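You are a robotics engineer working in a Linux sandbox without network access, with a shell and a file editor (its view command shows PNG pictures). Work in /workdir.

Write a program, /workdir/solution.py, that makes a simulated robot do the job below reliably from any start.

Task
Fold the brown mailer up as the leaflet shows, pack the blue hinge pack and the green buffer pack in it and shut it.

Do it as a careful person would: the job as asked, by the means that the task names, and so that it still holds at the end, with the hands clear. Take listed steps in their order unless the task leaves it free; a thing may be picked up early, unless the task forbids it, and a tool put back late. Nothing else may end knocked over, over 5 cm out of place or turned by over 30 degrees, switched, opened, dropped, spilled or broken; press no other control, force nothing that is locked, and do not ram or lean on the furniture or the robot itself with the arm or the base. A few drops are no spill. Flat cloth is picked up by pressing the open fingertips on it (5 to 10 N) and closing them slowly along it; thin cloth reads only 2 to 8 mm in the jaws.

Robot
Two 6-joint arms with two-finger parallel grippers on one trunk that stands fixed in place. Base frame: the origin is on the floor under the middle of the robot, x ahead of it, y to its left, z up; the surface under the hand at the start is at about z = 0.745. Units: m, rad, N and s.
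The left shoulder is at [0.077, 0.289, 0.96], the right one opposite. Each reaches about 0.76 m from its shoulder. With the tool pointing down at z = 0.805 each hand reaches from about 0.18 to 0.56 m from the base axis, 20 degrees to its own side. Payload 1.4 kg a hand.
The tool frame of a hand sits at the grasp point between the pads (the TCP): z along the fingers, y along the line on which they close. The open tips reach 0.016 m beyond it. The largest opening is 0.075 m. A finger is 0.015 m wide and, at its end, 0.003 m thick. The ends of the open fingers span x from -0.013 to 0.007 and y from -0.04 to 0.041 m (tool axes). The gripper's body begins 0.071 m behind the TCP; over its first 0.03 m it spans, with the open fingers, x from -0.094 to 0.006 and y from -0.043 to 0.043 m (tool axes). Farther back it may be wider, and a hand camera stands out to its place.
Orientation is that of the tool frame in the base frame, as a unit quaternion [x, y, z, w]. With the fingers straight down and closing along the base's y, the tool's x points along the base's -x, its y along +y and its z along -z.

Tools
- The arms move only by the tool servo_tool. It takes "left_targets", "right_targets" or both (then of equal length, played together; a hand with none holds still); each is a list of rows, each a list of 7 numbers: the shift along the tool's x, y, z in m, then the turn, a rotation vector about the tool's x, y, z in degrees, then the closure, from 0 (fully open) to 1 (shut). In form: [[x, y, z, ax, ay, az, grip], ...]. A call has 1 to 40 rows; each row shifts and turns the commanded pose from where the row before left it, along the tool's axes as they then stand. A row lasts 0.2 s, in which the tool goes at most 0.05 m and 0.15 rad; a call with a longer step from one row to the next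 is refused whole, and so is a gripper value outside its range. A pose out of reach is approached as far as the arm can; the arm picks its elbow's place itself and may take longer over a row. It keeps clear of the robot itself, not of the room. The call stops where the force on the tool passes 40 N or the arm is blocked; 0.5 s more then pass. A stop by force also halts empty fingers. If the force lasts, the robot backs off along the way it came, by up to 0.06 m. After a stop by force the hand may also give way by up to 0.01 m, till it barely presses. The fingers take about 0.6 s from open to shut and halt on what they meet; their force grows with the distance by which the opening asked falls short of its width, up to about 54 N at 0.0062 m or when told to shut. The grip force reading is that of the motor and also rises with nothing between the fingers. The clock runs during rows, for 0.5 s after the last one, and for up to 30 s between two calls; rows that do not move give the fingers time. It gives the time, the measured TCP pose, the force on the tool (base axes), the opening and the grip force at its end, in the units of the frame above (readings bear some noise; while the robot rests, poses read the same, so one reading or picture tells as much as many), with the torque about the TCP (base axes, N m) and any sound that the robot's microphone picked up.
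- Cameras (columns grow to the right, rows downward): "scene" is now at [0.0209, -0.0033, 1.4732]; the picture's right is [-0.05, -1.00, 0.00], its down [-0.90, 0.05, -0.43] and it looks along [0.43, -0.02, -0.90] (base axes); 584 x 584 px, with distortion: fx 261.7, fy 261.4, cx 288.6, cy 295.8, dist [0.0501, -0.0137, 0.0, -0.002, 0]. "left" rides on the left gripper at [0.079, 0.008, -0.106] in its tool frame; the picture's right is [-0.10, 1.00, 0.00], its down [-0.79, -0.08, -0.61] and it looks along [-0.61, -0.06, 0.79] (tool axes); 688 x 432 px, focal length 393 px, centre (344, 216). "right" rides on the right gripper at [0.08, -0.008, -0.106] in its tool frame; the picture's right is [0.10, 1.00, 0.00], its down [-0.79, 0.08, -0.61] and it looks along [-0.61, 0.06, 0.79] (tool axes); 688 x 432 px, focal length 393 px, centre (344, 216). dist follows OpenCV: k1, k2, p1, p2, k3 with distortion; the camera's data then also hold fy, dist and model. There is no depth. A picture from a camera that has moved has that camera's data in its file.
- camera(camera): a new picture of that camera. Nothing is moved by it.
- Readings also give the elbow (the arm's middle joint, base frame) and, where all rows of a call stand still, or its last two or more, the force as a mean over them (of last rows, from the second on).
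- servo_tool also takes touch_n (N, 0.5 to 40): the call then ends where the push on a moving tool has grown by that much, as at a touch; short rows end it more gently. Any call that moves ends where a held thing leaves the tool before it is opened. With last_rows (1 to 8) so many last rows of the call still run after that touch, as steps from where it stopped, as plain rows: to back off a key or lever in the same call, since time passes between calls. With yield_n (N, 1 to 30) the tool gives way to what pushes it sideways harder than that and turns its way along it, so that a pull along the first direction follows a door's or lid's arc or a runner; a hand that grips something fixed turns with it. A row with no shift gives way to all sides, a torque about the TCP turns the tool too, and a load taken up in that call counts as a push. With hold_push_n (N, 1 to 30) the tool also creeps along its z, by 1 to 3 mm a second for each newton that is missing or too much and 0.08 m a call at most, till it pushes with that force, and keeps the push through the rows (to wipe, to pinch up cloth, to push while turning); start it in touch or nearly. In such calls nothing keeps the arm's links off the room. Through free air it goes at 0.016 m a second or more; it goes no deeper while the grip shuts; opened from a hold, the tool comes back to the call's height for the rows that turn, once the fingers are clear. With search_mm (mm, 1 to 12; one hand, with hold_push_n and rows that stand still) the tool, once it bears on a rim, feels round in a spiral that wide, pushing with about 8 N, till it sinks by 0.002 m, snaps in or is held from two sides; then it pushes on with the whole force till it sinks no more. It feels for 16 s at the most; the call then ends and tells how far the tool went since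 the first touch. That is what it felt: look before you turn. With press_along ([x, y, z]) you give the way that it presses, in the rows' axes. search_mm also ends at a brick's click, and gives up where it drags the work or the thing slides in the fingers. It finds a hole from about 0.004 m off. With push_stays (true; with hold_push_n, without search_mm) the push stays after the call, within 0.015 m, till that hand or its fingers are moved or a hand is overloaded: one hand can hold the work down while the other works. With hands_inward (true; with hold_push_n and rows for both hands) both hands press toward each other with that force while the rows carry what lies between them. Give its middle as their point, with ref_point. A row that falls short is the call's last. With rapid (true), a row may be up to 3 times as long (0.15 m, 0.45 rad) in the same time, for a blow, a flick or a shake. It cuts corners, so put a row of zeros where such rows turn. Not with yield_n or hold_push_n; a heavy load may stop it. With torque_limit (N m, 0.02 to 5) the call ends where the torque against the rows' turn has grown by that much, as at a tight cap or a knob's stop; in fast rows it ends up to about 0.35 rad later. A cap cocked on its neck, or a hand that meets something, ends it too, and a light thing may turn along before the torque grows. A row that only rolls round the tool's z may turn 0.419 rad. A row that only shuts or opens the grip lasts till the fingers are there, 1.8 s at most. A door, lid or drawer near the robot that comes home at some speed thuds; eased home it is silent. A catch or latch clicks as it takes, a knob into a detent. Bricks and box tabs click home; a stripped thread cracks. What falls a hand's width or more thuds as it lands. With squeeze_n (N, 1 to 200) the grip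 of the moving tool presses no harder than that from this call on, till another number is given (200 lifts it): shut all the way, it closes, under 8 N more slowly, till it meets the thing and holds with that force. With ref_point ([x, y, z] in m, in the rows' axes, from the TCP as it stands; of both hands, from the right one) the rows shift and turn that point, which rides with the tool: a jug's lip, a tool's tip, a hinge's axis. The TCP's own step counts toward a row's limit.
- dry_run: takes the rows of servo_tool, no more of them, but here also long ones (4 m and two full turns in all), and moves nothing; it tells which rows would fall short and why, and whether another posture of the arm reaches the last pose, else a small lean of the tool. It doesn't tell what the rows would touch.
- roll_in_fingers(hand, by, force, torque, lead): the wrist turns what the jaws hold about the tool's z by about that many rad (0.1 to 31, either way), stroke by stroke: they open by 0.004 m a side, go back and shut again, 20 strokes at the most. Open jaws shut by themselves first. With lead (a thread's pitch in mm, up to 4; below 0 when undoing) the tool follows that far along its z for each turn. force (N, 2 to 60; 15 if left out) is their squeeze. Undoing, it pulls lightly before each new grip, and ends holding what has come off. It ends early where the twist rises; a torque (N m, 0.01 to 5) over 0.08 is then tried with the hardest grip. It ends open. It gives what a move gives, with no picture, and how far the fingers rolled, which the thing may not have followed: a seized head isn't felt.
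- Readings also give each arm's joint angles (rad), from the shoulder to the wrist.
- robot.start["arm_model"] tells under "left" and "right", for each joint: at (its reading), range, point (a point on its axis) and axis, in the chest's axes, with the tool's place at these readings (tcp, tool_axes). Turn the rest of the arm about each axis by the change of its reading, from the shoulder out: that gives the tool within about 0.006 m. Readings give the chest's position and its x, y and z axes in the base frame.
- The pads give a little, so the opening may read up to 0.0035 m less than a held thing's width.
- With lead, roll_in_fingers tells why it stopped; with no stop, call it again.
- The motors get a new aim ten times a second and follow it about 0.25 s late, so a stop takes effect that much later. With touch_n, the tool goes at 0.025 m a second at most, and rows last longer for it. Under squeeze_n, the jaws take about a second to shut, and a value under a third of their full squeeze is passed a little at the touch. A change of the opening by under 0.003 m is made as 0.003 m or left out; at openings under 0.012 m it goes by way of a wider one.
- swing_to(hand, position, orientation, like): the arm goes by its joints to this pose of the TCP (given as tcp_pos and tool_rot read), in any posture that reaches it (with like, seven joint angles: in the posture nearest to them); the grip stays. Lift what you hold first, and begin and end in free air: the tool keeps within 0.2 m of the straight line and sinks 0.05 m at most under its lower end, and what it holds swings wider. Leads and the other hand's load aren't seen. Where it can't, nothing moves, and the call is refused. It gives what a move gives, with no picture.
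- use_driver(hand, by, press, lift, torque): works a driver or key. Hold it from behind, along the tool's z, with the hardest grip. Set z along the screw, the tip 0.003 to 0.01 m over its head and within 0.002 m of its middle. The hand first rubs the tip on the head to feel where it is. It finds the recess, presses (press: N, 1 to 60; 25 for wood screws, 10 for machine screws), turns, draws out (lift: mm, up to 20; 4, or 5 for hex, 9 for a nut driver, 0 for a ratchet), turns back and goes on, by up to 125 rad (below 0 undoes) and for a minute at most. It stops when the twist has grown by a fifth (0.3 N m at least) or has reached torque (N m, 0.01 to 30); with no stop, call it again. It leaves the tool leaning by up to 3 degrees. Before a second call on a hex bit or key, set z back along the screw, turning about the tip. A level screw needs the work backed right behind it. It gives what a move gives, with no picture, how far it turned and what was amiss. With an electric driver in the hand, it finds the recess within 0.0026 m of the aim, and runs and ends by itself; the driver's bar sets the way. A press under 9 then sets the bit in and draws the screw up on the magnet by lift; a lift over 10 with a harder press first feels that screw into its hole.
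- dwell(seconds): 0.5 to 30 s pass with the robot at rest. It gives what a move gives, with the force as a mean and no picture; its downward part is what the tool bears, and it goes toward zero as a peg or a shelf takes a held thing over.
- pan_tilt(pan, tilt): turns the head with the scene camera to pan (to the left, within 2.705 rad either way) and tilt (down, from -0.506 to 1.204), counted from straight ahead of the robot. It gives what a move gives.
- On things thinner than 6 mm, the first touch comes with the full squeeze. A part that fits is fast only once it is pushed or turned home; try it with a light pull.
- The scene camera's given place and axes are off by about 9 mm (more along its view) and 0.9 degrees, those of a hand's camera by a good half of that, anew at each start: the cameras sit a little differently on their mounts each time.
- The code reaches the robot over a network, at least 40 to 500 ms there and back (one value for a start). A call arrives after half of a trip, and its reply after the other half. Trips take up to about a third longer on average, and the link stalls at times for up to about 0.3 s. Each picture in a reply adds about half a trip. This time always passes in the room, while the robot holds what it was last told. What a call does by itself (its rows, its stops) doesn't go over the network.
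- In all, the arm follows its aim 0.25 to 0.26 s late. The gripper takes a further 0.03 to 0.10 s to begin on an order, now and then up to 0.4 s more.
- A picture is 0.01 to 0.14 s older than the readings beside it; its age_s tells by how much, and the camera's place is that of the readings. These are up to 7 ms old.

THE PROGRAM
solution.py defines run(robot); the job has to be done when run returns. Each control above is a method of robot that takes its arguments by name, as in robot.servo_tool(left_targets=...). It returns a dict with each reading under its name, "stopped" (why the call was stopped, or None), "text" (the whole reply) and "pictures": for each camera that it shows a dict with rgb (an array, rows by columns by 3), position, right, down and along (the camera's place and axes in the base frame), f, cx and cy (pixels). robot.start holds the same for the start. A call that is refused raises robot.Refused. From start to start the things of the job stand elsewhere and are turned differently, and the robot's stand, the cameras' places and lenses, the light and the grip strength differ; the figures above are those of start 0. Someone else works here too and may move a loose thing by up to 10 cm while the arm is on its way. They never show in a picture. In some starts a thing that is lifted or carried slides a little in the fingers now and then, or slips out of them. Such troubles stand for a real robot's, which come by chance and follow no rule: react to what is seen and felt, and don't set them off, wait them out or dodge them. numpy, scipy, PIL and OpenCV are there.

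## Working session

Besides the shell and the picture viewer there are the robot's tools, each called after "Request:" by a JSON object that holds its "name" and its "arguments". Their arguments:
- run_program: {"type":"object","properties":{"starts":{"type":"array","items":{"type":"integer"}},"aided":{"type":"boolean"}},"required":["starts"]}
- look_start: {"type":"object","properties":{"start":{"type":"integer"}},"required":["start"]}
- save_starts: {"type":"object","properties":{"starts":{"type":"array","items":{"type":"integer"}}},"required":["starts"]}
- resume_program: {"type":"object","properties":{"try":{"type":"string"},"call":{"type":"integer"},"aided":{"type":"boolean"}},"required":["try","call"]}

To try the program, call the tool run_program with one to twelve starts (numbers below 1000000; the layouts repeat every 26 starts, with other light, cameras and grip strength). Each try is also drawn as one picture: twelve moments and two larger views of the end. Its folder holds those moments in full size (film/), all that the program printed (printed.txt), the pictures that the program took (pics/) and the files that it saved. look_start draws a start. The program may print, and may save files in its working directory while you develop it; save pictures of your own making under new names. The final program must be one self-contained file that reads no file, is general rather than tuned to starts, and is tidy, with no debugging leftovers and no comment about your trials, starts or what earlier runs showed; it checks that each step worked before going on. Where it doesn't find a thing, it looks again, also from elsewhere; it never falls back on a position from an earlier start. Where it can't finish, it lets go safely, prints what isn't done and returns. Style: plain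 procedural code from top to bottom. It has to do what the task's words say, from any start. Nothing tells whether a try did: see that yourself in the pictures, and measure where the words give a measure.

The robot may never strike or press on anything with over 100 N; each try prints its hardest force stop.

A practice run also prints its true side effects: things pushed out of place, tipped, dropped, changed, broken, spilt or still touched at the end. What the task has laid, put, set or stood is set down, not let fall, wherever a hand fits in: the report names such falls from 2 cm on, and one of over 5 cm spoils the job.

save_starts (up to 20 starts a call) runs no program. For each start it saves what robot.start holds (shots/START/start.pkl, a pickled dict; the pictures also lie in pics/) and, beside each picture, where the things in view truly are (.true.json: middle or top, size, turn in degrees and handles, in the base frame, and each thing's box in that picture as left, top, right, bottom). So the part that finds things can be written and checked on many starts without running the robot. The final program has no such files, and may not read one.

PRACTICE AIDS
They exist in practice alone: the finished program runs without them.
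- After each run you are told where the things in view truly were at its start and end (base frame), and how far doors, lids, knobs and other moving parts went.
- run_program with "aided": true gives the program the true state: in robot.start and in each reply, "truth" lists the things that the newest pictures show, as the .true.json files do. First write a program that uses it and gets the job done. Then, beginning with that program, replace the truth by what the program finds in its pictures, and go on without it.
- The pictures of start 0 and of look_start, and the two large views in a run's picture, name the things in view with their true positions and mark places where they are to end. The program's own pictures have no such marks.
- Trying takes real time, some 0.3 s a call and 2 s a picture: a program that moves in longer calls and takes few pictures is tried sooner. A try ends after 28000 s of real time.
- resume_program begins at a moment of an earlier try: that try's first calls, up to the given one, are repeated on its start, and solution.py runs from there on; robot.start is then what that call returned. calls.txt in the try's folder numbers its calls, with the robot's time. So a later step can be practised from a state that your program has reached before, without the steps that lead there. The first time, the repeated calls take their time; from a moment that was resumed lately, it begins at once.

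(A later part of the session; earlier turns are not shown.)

```bash
cd /workdir; ls; ls dev src; wc -l dev/*.py src/*; cat src/a_base.py
```

```text
dev
pics
runs
shots
solution.py
src
start0
dev:
br.py
build.py
cal.py
cal0.py
cal1.py
cal2.py
cal3.py
chk.py
e1.py
e10.py
e11.py
e12.py
e13.py
e14.py
e15.py
e16.py
e17.py
e18.py
e2.py
e3.py
e4.py
e5.py
e6.py
e7.py
e8.py
e9.py
fit0.py
hist.py
kin.py
l.sh
lib0.py
lib1.py
lib2.py
lid.py
logs.sh
mont.py
off.py
p1.py
plan.py
put.py
rect.py
reh.py
see2.py
show.sh
st.py
t1.py
vis.py
viz.py

src:
a_base.py
    20 dev/br.py
    12 dev/build.py
    45 dev/cal.py
    29 dev/cal0.py
    35 dev/cal1.py
    26 dev/cal2.py
     8 dev/cal3.py
    52 dev/chk.py
    24 dev/e1.py
     4 dev/e10.py
     9 dev/e11.py
     6 dev/e12.py
     3 dev/e13.py
     4 dev/e14.py
     3 dev/e15.py
     8 dev/e16.py
     8 dev/e17.py
     2 dev/e18.py
    13 dev/e2.py
    13 dev/e3.py
    27 dev/e4.py
    29 dev/e5.py
    38 dev/e6.py
    21 dev/e7.py
    33 dev/e8.py
    28 dev/e9.py
    64 dev/fit0.py
     5 dev/hist.py
    33 dev/kin.py
    60 dev/lib0.py
   107 dev/lib1.py
   149 dev/lib2.py
    73 dev/lid.py
    23 dev/mont.py
    19 dev/off.py
    31 dev/p1.py
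    41 dev/plan.py
     7 dev/put.py
    15 dev/rect.py
    22 dev/reh.py
    37 dev/see2.py
   133 dev/st.py
    21 dev/t1.py
   121 dev/vis.py
    52 dev/viz.py
   365 src/a_base.py
  1878 total
"""Folds the brown mailer, packs the hinge pack and the buffer pack in it and shuts it.

Lengths are in mm, forces in N and angles in degrees; only joint angles are in rad. A hand's
position is the middle between its fingertips, in the mailer's frame: x from the middle of its floor
towards the lid, y to the left, z up from the table. All poses are written for the left hand and are
mirrored for the right one.
"""
import re
from types import SimpleNamespace

import cv2
import numpy as np
from scipy.optimize import least_squares
from scipy.spatial.transform import Rotation

HANDS = ('left', 'right')
SIDE = {'left': 1, 'right': -1}
OTHER = {'left': 'right', 'right': 'left'}
TABLE = 745.0       # height of the table
TIP = 16.0          # how far the fingertips reach beyond the TCP
OPEN = 75.0         # widest opening of the jaws
TRUNK = 165.0       # no part of a hand may come nearer to the robot than this x
DOWN = np.diag([-1.0, 1.0, -1.0])

# The six joints that move, and how they follow their commands.
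JOINTS = [0, 1, 3, 4, 5, 6]
MID_POSTURE = np.array([0.7, 0.9, 1.5, 0.8, 1.5, 0.3])
LAG = np.radians([0.36, 0.75, 0.48, 0.35, 0.37, 0.33])
SAG = np.radians([0, 0.1, 0.03, 0, 0, 0])
PLAY = np.radians([0.15, 0, 0, 0, 0, 0])
STIFFNESS = np.array([80, 80, 80, 10, 10, 10]) * 1000.0     # N mm / rad

# Width, length and height of each pack, and the colour channel that stands out in it.
PACKS = {'blue hinge pack': ((55, 95, 21), 2), 'green buffer pack': ((50, 75, 19), 1)}

# What is known at present: the robot, its last reply, the arms, the mailer and the scene camera.
S = SimpleNamespace()


# ---------------------------------------------------------------------------------------- geometry

def vec(*values):
    return np.array(values, float)


def sin(angle):
    return np.sin(np.radians(angle))


def cos(angle):
    return np.cos(np.radians(angle))


def rotation(vector):
    """The matrix of a rotation vector."""
    return cv2.Rodrigues(np.radians(np.asarray(vector, float)))[0]


def rotation_vector(matrix):
    return np.degrees(Rotation.from_matrix(matrix).as_rotvec())


def rot_x(angle):
    return rotation([angle, 0, 0])


def rot_y(angle):
    return rotation([0, angle, 0])


def rot_z(angle):
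    return rotation([0, 0, angle])


def pointing(azimuth, lean, turn=0):
    """Tool axes: fingers down, turned about the vertical, then leant to point towards an azimuth."""
    return rot_z(azimuth) @ rot_y(-lean) @ rot_z(turn - azimuth) @ DOWN


def require(condition, trouble):
    if not condition:
        raise RuntimeError(trouble)


# --------------------------------------------------------------------------------------- the blank

def blank_panels():
    """For each panel of the flat blank: its parent, a point and the axis of its crease, its outline."""
    def both_sides(half):
        return half + [(x, -y) for x, y in half[::-1]]

    tuck = [(263, 93), (303, 93), (315, 89), (322, 81), (324, 72)]
    ear = [(70, 105), (70, 161), (74, 165), (117, 165), (130, 142), (132, 105)]
    wing = [(136, 97), (146, 122), (160, 136), (175, 146), (187, 152), (200, 155), (238, 155),
            (256, 99), (256, 97)]
    panels = {
        'floor': (None, (0, 0), (0, 0), both_sides([(-66.5, 108), (66.5, 108)])),
        'front': ('floor', (-66.5, 0), (0, 1), both_sides([(-134, 105), (-66.5, 105)])),
        'back': ('floor', (66.5, 0), (0, -1), both_sides([(66.5, 105), (135, 105)])),
        'lid': ('back', (135, 0), (0, -1), both_sides([(135, 97), (263, 97)])),
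        'tuck': ('lid', (263, 0), (0, -1), both_sides(tuck)),
    }
    for side, sign in SIDE.items():
        for name, parent, outline in (
                ('front ear', 'front', [(-x, y) for x, y in ear]),
                ('back ear', 'back', ear),
                ('outer', 'floor', [(-68, 108), (-68, 176), (68, 176), (68, 108)]),
                ('top', f'{side} outer', [(-64, 176), (-64, 183), (64, 183), (64, 176)]),
                ('inner', f'{side} top', [(-64, 183), (-61.5, 248), (61.5, 248), (64, 183)]),
                ('wing', 'lid', wing)):
            panels[f'{side} {name}'] = (parent, (0, sign * outline[0][1]), (sign, 0),
                                        [(x, sign * y) for x, y in outline])
    return panels


def sample_outlines(panels):
    """The panels' sides as half planes, and points along them with their panel and outward normal."""
    sides, samples = [], []
    for index, (_, _, _, outline) in enumerate(panels.values()):
        corners = np.array(outline, float)
        runs = np.roll(corners, -1, axis=0) - corners
        lengths = np.linalg.norm(runs, axis=1)
        normals = runs[:, ::-1] * [1, -1] / lengths[:, None]
        normals *= np.sign(np.sum(normals * (corners - corners.mean(0)), axis=1))[:, None]
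        sides.append((normals, np.sum(normals * corners, axis=1)))
        for corner, run, count, normal in zip(corners, runs, (lengths / 5).astype(int), normals):
            samples += [(index, *(corner + run * (k + 0.5) / count), 0, *normal, 0) for k in range(count)]
    samples = np.array(samples)
    return sides, samples[:, 0].astype(int), samples[:, 1:4], samples[:, 4:7]


PANELS = blank_panels()
PANEL_SIDES, EDGE_PANEL, EDGE_POINT, EDGE_NORMAL = sample_outlines(PANELS)


def flat_blank(x, y, z, yaw):
    """A mailer's state: its place on the table and the angle of each crease."""
    return dict(dict.fromkeys(PANELS, 0.0), x=x, y=y, z=z, yaw=yaw)


def frame_of(box):
    return rot_z(box['yaw']), vec(box['x'], box['y'], box['z'])


def panel_frames(box):
    """The rotations and shifts that take the flat panels to their places in the base frame."""
    axes, origin = frame_of(box)
    frames = {None: (axes, origin + [0, 0, 1.5])}
    for name, (parent, point, axis, _) in PANELS.items():
        axes, origin = frames[parent]
        fold, point = rotation(vec(*axis, 0) * box[name]), vec(*point, 0)
        frames[name] = (axes @ fold, axes @ (point - fold @ point) + origin)
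    return np.array([frames[n][0] for n in PANELS]), np.array([frames[n][1] for n in PANELS])


def note_shift(hand, x, y=0, yaw=0):
    """Takes note that a hand has moved the mailer by this much."""
    shift = rot_z(S.box['yaw']) @ vec(x, SIDE[hand] * y, 0)
    S.box['x'] += shift[0]
    S.box['y'] += shift[1]
    S.box['yaw'] += SIDE[hand] * yaw


# ---------------------------------------------------------------------------------------- the arms

def set_up(robot):
    S.robot, S.reply, S.heard = robot, robot.start, ''
    S.box = flat_blank(380, 20, TABLE, 0)
    S.scene = None
    S.arm = {}
    for hand in HANDS:
        model = {key: np.array(value) for key, value in robot.start['arm_model'][hand].items()
                 if key in ('axis', 'point', 'at', 'range', 'tcp', 'tool_axes')}
        axes = model['axis'][JOINTS]
        S.arm[hand] = SimpleNamespace(
            axes=axes / np.linalg.norm(axes, axis=1)[:, None], points=model['point'][JOINTS] * 1000,
            home=model['at'][JOINTS], limits=model['range'][JOINTS] + [0.03, -0.03],
            tcp=model['tcp'] * 1000, tool=Rotation.from_matrix(model['tool_axes'].T).as_matrix(),
            chest=np.array(robot.start['chest position']) * 1000, errors=np.zeros(18), mount=None,
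            gap=min(OPEN, opening(hand)))
        take_measured_pose(hand)


def forward(hand, joints):
    """Position, axes and Jacobian of a hand in the base frame."""
    arm = S.arm[hand]
    axes, origin, points, directions = np.eye(3), arm.chest, [], []
    for axis, point, change in zip(arm.axes, arm.points, joints - arm.home):
        points.append(axes @ point + origin)
        directions.append(axes @ axis)
        turn = rotation(axis * np.degrees(change))
        axes, origin = axes @ turn, axes @ (point - turn @ point) + origin
    tool = axes @ arm.tool
    position = axes @ arm.tcp + origin + TIP * tool[:, 2]
    return position, tool, np.hstack([np.cross(directions, position - np.array(points)), directions]).T


def joint_errors(errors, joints):
    """What the joints truly have beyond their readings: an offset and a slope for each."""
    return np.radians(errors[:6] + errors[6:12] * (joints - MID_POSTURE))


def pose_at(hand, joints):
    """A hand's true pose at these readings, in its (mirrored) mailer's frame."""
    position, tool, _ = forward(hand, joints + joint_errors(S.arm[hand].errors, joints))
    axes, origin = frame_of(S.box)
    mirror = np.diag([1, SIDE[hand], 1])
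    return mirror @ axes.T @ (position - origin), mirror @ axes.T @ tool @ mirror


def joints_for(hand, position, tool, joints):
    """The readings, near the given ones, at which a hand comes nearest to a pose."""
    arm = S.arm[hand]
    axes, origin = frame_of(S.box)
    mirror = np.diag([1, SIDE[hand], 1])
    position, tool = origin + axes @ mirror @ position, axes @ mirror @ tool @ mirror
    low, high = arm.limits.T
    joints = np.clip(joints, low, high)
    for _ in range(40):
        at, at_axes, jacobian = forward(hand, joints + joint_errors(arm.errors, joints))
        miss = np.r_[position - at, 40 * np.radians(rotation_vector(tool @ at_axes.T))]
        jacobian[3:] *= 40
        for _ in range(3):
            step = np.linalg.solve(jacobian.T @ jacobian + 20 * np.eye(6), jacobian.T @ miss)
            jacobian[:, ((joints <= low) & (step < 0)) | ((joints >= high) & (step > 0))] = 0
        size = np.abs(step).max()
        joints = np.clip(joints + step * 0.2 / max(size, 0.2), low, high)
        if size < 1e-4:
            break
    return joints


def read_joints(hand):
    return np.array(S.reply[f'{hand}_joint angles'])[JOINTS]


def settled_joints(hand):
    """The readings less the play that the last movement has taken up."""
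    return read_joints(hand) - PLAY * S.arm[hand].way


def opening(hand):
    return S.reply[f'{hand}_opening'] * 1000


def where(hand):
    return pose_at(hand, settled_joints(hand))[0]


def take_measured_pose(hand):
    """Follows the robot where it has made the measured pose the commanded one."""
    arm = S.arm[hand]
    arm.joints = arm.pressed = read_joints(hand)
    arm.way, arm.push = np.zeros(6), np.zeros(3)
    arm.command = forward(hand, arm.joints)[:2]


def at(position=None, tool=None, gap=None, push=(0, 0, 0)):
    """A waypoint: pose, opening and the force to press with. What is None stays as it was."""
    position = None if position is None else np.array(position, float)
    return SimpleNamespace(position=position, tool=tool, gap=gap, push=np.array(push, float))


def moved(point, x=0, y=0, z=0):
    return at(point.position + [x, y, z], point.tool, point.gap, point.push)


def pressing(point, force):
    """The same waypoint, bearing down with a force."""
    return at(point.position, point.tool, point.gap, (0, 0, -force))


def aim(hand):
    """The waypoint that a hand was last sent to."""
    arm = S.arm[hand]
    return at(*pose_at(hand, arm.joints), arm.gap, arm.push)


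def rows_to(hand, joints, gap, push, stretch):
    """Rows that bring a hand to rest at these joints, allowing for its friction and softness."""
    arm = S.arm[hand]
    force = frame_of(S.box)[0] @ (push * [1, SIDE[hand], 1])
    pressed = joints + forward(hand, joints)[2][:3].T @ force / STIFFNESS
    arm.way = np.clip(arm.way + (pressed - arm.pressed) / np.radians(0.15), -1, 1)
    (start, start_axes), (end, end_axes, _) = arm.command, forward(hand, pressed + LAG * arm.way - SAG)
    shift = (end - TIP * end_axes[:, 2]) - (start - TIP * start_axes[:, 2])
    turn = rotation_vector(start_axes.T @ end_axes)
    count = 1 + int(max(np.linalg.norm(shift) / 49, np.linalg.norm(turn) / 8.4) / stretch)
    arm.joints, arm.pressed, arm.gap, arm.push, arm.command = joints, pressed, gap, push, (end, end_axes)
    return [np.r_[(start_axes @ rotation(turn * k / count)).T @ shift / count / 1000, turn / count,
                  np.clip(1 - gap / OPEN, 0, 1)].tolist() for k in range(count)]


def plan(hand, way, step, turn, stretch=1):
    """The rows for straight moves through waypoints, and the waypoint that each row leads to."""
    rows, legs = [], []
    for leg, end in enumerate(way):
        start = aim(hand)
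        shift, twist = end.position - start.position, rotation_vector(start.tool.T @ end.tool)
        count = 1 + int(0.999 * max(np.linalg.norm(shift) / step, np.linalg.norm(twist) / turn,
                                    np.linalg.norm(end.push - start.push) / 4))
        for share in np.arange(1, count + 1) / count:
            joints = joints_for(hand, start.position + shift * share, start.tool @ rotation(twist * share),
                                S.arm[hand].joints)
            rows += rows_to(hand, joints, start.gap + (end.gap - start.gap) * share,
                            start.push + (end.push - start.push) * share, stretch)
        legs += [leg] * (len(rows) - len(legs))
    return rows, legs


def play(hand, rows, **options):
    """Sends rows to the robot; returns the index of the row that was stopped, or None."""
    for first in range(0, len(rows), 40):
        S.reply = S.robot.servo_tool(**{f'{hand}_targets': rows[first:first + 40]}, **options)
        S.heard += ' '.join(re.findall(r'heard: (.*)', S.reply['text']))
        if S.reply['stopped']:
            row = re.search(r'row (\d+)', S.reply['stopped'])
            return min(first + (int(row[1]) if row else 1), len(rows)) - 1
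    if 'out of reach' in S.reply['text']:
        take_measured_pose(hand)
    return None


def go(hand, *way, step=22, turn=5, **options):
    """Leads a hand through waypoints, by at most `step` mm and `turn` degrees a row.

    A stop relaxes both arms, so the other hand then takes up its hold again before this one goes on.
    """
    last, filled = aim(hand), []
    for point in way:
        last = at(**{key: getattr(last, key) if value is None else value for key, value in vars(point).items()})
        filled.append(last)
    for _ in range(3):
        rows, legs = plan(hand, filled, step, turn, 3 if options.get('rapid') else 1)
        stopped = play(hand, rows, **options)
        if stopped is None:
            return
        filled, other = filled[legs[stopped]:], OTHER[hand]
        hold = aim(other)
        for each in HANDS:
            take_measured_pose(each)
        if play(other, plan(other, [hold], 4, 2)[0]) is not None:
            for each in HANDS:
                take_measured_pose(each)
    raise RuntimeError(f'the {hand} hand is blocked')


def wait(seconds):
    S.reply = S.robot.dwell(seconds=seconds)


def park(hand):
    """Takes a hand out to its own side, clear of the mailer and of the scene camera's view of it."""
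    axes, origin = frame_of(S.box)
    mirror = np.diag([1, SIDE[hand], 1])
    place = vec(290, SIDE[hand] * 400, 930)
    go(hand, at(mirror @ axes.T @ (place - origin), mirror @ axes.T @ DOWN @ mirror, OPEN))


def pinch(hand):
    """Shuts the jaws; tells whether there is card between them."""
    go(hand, at(gap=0))
    return opening(hand) > 1
```

```bash
cd /workdir; cat dev/lib2.py
```

```text
import numpy as np, cv2, pickle
from types import SimpleNamespace
from scipy.spatial.transform import Rotation as Rot
np.set_printoptions(precision=1,suppress=True,linewidth=200)
QMID=np.array([0.7,0.9,1.5,0.8,1.5,0.3]); LAG=np.radians([0.36,0.75,0.48,0.35,0.37,0.33]); SAG=np.radians([0,0.1,0.03,0,0,0]); PLAY=np.radians([0.15,0,0,0,0,0])
KQ=np.array([80,80,80,10,10,10.])
HANDS=('left','right'); SIDE={'left':1,'right':-1}; OTHER={'left':'right','right':'left'}; IDX=[0,1,3,4,5,6]; TIP=0.016
S=SimpleNamespace()
def rotv(v): return cv2.Rodrigues(np.asarray(v,float))[0]
def logr(R): return Rot.from_matrix(R).as_rotvec()
def rx(a): return rotv([np.radians(a),0,0])
def ry(a): return rotv([0,np.radians(a),0])
def rz(a): return rotv([0,0,np.radians(a)])
def sin(a): return np.sin(np.radians(a))
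def cos(a): return np.cos(np.radians(a))
def V(*a): return np.array(a,float)
DOWN=np.diag([-1.,1,-1])
def att(az,lean,turn=0):
    """Tool turned by `turn` about the vertical, then leant so that it points towards azimuth az."""
    return rz(az)@ry(-lean)@rz(turn-az)@DOWN
MIR=np.diag([1.,-1,1])
def fk(h,q,pts=False):
    m=S.arm[h]; R=np.eye(3); t=S.chest.copy(); P=[];A=[]
    for a,p,d in zip(m.axis,m.point,q-m.at):
        P.append(R@p+t);A.append(R@a); r=rotv(a*d); t=R@(p-r@p)+t; R=R@r
    Rt=R@m.R; pos=R@m.tcp+t+TIP*Rt[:,2]; A=np.array(A)
    if pts: return np.array(P),A
    return pos,Rt,np.vstack([np.cross(A,pos-np.array(P)).T,A.T])
def ik(h,p,R,q,o=0):
    L=S.arm[h].lim+np.c_[o*np.ones(6)]; q=np.clip(q,L[:,0],L[:,1])
    for it in range(40):
        pp,RR,J=fk(h,q); e=np.r_[p-pp,0.04*logr(R@RR.T)]; J[3:]*=0.04
        for _ in range(3):
            d=np.linalg.solve(J.T@J+2e-5*np.eye(6),J.T@e); J[:,((q<=L[:,0])&(d<0))|((q>=L[:,1])&(d>0))]=0
        q=np.clip(q+d*min(1,0.2/(np.abs(d).max()+1e-12)),L[:,0],L[:,1])
        if np.abs(d).max()<1e-4: break
    return q,(np.linalg.norm(e[:3])*1e3,np.degrees(np.linalg.norm(e[3:]))/0.04)
def setup(robot,model,chest=(0,0,0.96)):
    S.robot=robot; S.chest=np.array(chest,float); S.arm={}
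    for h in HANDS:
        m=model[h]; ax=np.array(m['axis'])[IDX]
        S.arm[h]=SimpleNamespace(axis=ax/np.linalg.norm(ax,axis=1)[:,None],point=np.array(m['point'])[IDX],at=np.array(m['at'])[IDX],
            tcp=np.array(m['tcp']),R=Rot.from_matrix(np.array(m['tool_axes']).T).as_matrix(),lim=np.array(m['range'])[IDX]+[0.03,-0.03],off=np.zeros(6),slope=np.zeros(6),way=np.zeros(6),dz=0)
    S.org=np.zeros(3); S.Rb=np.eye(3); S.shots=[]; S.verbose=True; S.hist=[]; S.ang={}
def joints(h): return np.array(S.r[h+'_joint angles'])[IDX]
def sync(h):
    a=S.arm[h]; a.q=joints(h); a.qc=a.q.copy(); a.cmd=fk(h,a.q)[:2]; a.way*=0; a.aim=where(h); a.F=np.zeros(3)
def init(robot,model=None):
    setup(robot,model or robot.start['arm_model']); S.r=robot.start
    for h in HANDS: sync(h); S.arm[h].grip=float(np.clip(1-S.r[h+'_opening']/0.075,0,1))
def tip_of(h,q):
    a=S.arm[h]; p,R,_=fk(h,q+a.off+a.slope*(q-QMID)); return S.Rb.T@(p-S.org)*1e3-[0,0,a.dz],S.Rb.T@R
def where(h): return tip_of(h,joints(h)-PLAY*S.arm[h].way)
def rebase():
    for h in HANDS: S.arm[h].aim=tip_of(h,S.arm[h].q)
def solve(h,p,R,q):
    a=S.arm[h]
    o=a.off+a.slope*(q-QMID); q,e=ik(h,S.org+S.Rb@(p+[0,0,a.dz])*1e-3,S.Rb@R,q+o,o); return q-a.off-a.slope*(q-o-QMID),e
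def W(p=None,R=None,g=None,F=(0,0,0)): return (p,R,g,np.array(F,float))
def M(h,w):
    """A waypoint written for the left hand, mirrored for the right."""
    if h=='left': return w
    if isinstance(w,list): return [M(h,x) for x in w]
    p,R,g,F=w
    return (None if p is None else MIR@np.array(p,float),None if R is None else MIR@R@MIR,g,MIR@F)
def go(h,way,**kw): return move(**{h:M(h,way)},**kw)
def move(v=22,w=5,tag='',**kw):
    way={h:kw.pop(h) for h in HANDS if h in kw}
    way={h:(x if isinstance(x,list) else [x]) for h,x in way.items()}
    rows={h:[] for h in way}
    for k in range(max(len(x) for x in way.values())):
        tg={}
        for h in way:
            a=S.arm[h]; t=way[h][min(k,len(way[h])-1)]
            tg[h]=(a.aim[0] if t[0] is None else np.array(t[0],float),a.aim[1] if t[1] is None else t[1],a.grip if t[2] is None else t[2],t[3])
        n=max(1,*[int(np.ceil(max(np.linalg.norm(tg[h][0]-S.arm[h].aim[0])/v,np.linalg.norm(tg[h][3]-S.arm[h].F)/(v*0.6 if v>25 else 4),np.degrees(np.linalg.norm(logr(S.arm[h].aim[1].T@tg[h][1])))/w))) for h in way])
        for h in way:
            a=S.arm[h]; p0,R0=a.aim; dr=logr(R0.T@tg[h][1])
            for i in range(1,n+1):
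                p=p0+(tg[h][0]-p0)*i/n; F=a.F+(tg[h][3]-a.F)*i/n; g=a.grip+(tg[h][2]-a.grip)*i/n
                a.q,e=solve(h,p,R0@rotv(dr*i/n),a.q)
                if (e[0]>2 or e[1]>2) and i==n: print('  IK short',tag,h,k,p,np.array(e),np.degrees(a.q))
                qc=a.q+fk(h,a.q)[2][:3].T@(S.Rb@F)/KQ
                a.way=np.clip(a.way+(qc-a.qc)/np.radians(0.15),-1,1); a.qc=qc
                p,R,_=fk(h,qc+LAG*a.way-SAG); cp,cR=a.cmd
                rows[h].append([float(x) for x in np.r_[cR.T@(p-TIP*R[:,2]-cp+TIP*cR[:,2]),np.degrees(logr(cR.T@R)),np.clip(g,0,1)]]); a.cmd=(p,R)
            a.aim=tg[h][:2]; a.grip=tg[h][2]; a.F=tg[h][3]
    N=len(next(iter(rows.values())))
    for i in range(0,N,40):
        S.r=S.robot.servo_tool(**{h+'_targets':rows[h][i:i+40] for h in rows},**kw)
        noise()
        if S.r['stopped']:
            print('  STOP',S.r['stopped'])
            for h in way: sync(h)
            break
    record(tag)
    if S.verbose or tag:
        for h in way:
            p,R=where(h); a=S.arm[h]
            print('#%d %s t=%.0f %s at'%(len(S.hist)-1,tag,S.r['time_s'],h[0]),p,'err',p-a.aim[0],'%.1f'%np.degrees(np.linalg.norm(logr(R@a.aim[1].T))),'F',S.r[h+'_ft_force'],'op %.1f'%(S.r[h+'_opening']*1e3))
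        state()
    return S.r
def dwell(s):
    S.r=S.robot.dwell(seconds=s); noise(); record('dwell')
# ---- development aids
def noise():
    extra=[l for l in S.r['text'].split('\n') if l and not l.startswith(('time_s','left_','right_','left joints','right joints','chest','head pan','stopped','stops so far'))]
    if extra: print('  TEXT',extra)
def record(tag):
    T=truth() if 'truth' in S.r else {}
    for n in T:
        if 'now' in T[n]: S.ang[ABBR.get(n,n)]=T[n]['now']
    S.seen=[ABBR.get(n,n) for n in T]
    if 'brown mailer' in T:
        S.box=S.raw=(np.array(T['brown mailer']['centre']),T['brown mailer']['yaw']+90,T['brown mailer']['tilt'])
        if hasattr(S,'true0'): b=S.blank; S.box=(S.raw[0]-S.true0[0]+V(b['x'],b['y'],b['z'])/1e3,S.raw[1]-S.true0[1]+b['yaw'],S.raw[2])
    S.hist.append(dict(tag=tag,t=S.r['time_s'],arm={h:pickle.dumps(vars(S.arm[h])) for h in HANDS},extra=pickle.dumps({k:getattr(S,k) for k in ('blank','scene','true0','box','raw','m') if hasattr(S,k)}),aim={h:S.arm[h].aim[0] for h in HANDS},F={h:S.r[h+'_ft_force'] for h in HANDS},ang=dict(S.ang),box=getattr(S,'box',None),org=S.org.copy(),Rb=S.Rb.copy(),hand={h:(where(h),S.r[h+'_opening']*1e3,fk(h,joints(h)+S.arm[h].off,True)) for h in HANDS}))
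def shot(cam,tag=''):
    r=S.robot.camera(camera=cam); p=dict(r['pictures'][cam]); p['cam']=cam; p['tag']=tag
    p['read']={k:v for k,v in S.r.items() if k not in('pictures','text','truth','arm_model')}
    p['truth']=r.get('truth'); S.shots.append(p)
    if 'truth' in r: S.r['truth']=r['truth']
    record('shot'); p['hist']=S.hist[-1]
    return p
def save(): pickle.dump(dict(shots=S.shots,start=dict(S.robot.start),hist=S.hist),open('shots.pkl','wb'))
def truth(r=None):
    t=(r or S.r)['truth']
    return {x['name'].replace('brown mailer ',''):x for x in (t['things'] if isinstance(t,dict) else t)}
ABBR={'front wall':'F','back wall':'B','lid':'Lid','tuck flap':'Tuck','left front ear':'lfe','right front ear':'rfe','left back ear':'lbe','right back ear':'rbe','left outer wall':'lO','left wall top':'lT','left inner wall':'lI','right outer wall':'rO','right wall top':'rT','right inner wall':'rI','left lid wing':'lW','right lid wing':'rW'}
def state():
    if not hasattr(S,'box'): return
    s='box %s yaw %.1f tilt %s '%(S.Rb.T@(S.box[0]-S.org)*1e3,S.box[1]-np.degrees(logr(S.Rb)[2]),S.box[2])
    print('     >>',s+' '.join('%s%s=%.0f'%(n,'' if n in S.seen else '?',a) for n,a in sorted(S.ang.items()) if abs(a)>0.7))
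def locate():
    S.org=np.r_[S.box[0][:2],S.org[2]]; S.Rb=rz(S.box[1]); rebase()
def cal2():
    S.arm['left'].off=np.radians([-0.1, -0.32, 0.73, -0.54, 0.84, 3.7]); S.arm['left'].slope=np.radians([-0.16, -0.53, -0.61, -0.84, -0.1, -0.03])
    S.arm['right'].off=np.radians([0.8, -2.13, 2.9, -3.06, 0.67, 1.95]); S.arm['right'].slope=np.radians([0.76, -0.48, -1.38, -1.31, -0.11, -0.1]); S.arm['right'].dz=3
    S.org=np.array([0.375,-0.025,0.745]); rebase()
_log=open('log.txt','w')
def print(*a):
    _log.write(' '.join(str(x) for x in a)+'\n'); _log.flush()
def resume(robot):
    init(robot,MODEL); H=pickle.loads(RESUME); assert abs(H['t']-robot.start['time_s'])<0.5,(H['t'],robot.start['time_s'])
    for h in HANDS: vars(S.arm[h]).update(pickle.loads(H['arm'][h]))
    vars(S).update(pickle.loads(H['extra'])); S.org,S.Rb,S.ang=H['org'],H['Rb'],H['ang']; S.verbose=False; record('resume'); state()
def run(robot):
    try: main(robot)
    finally: save()
```

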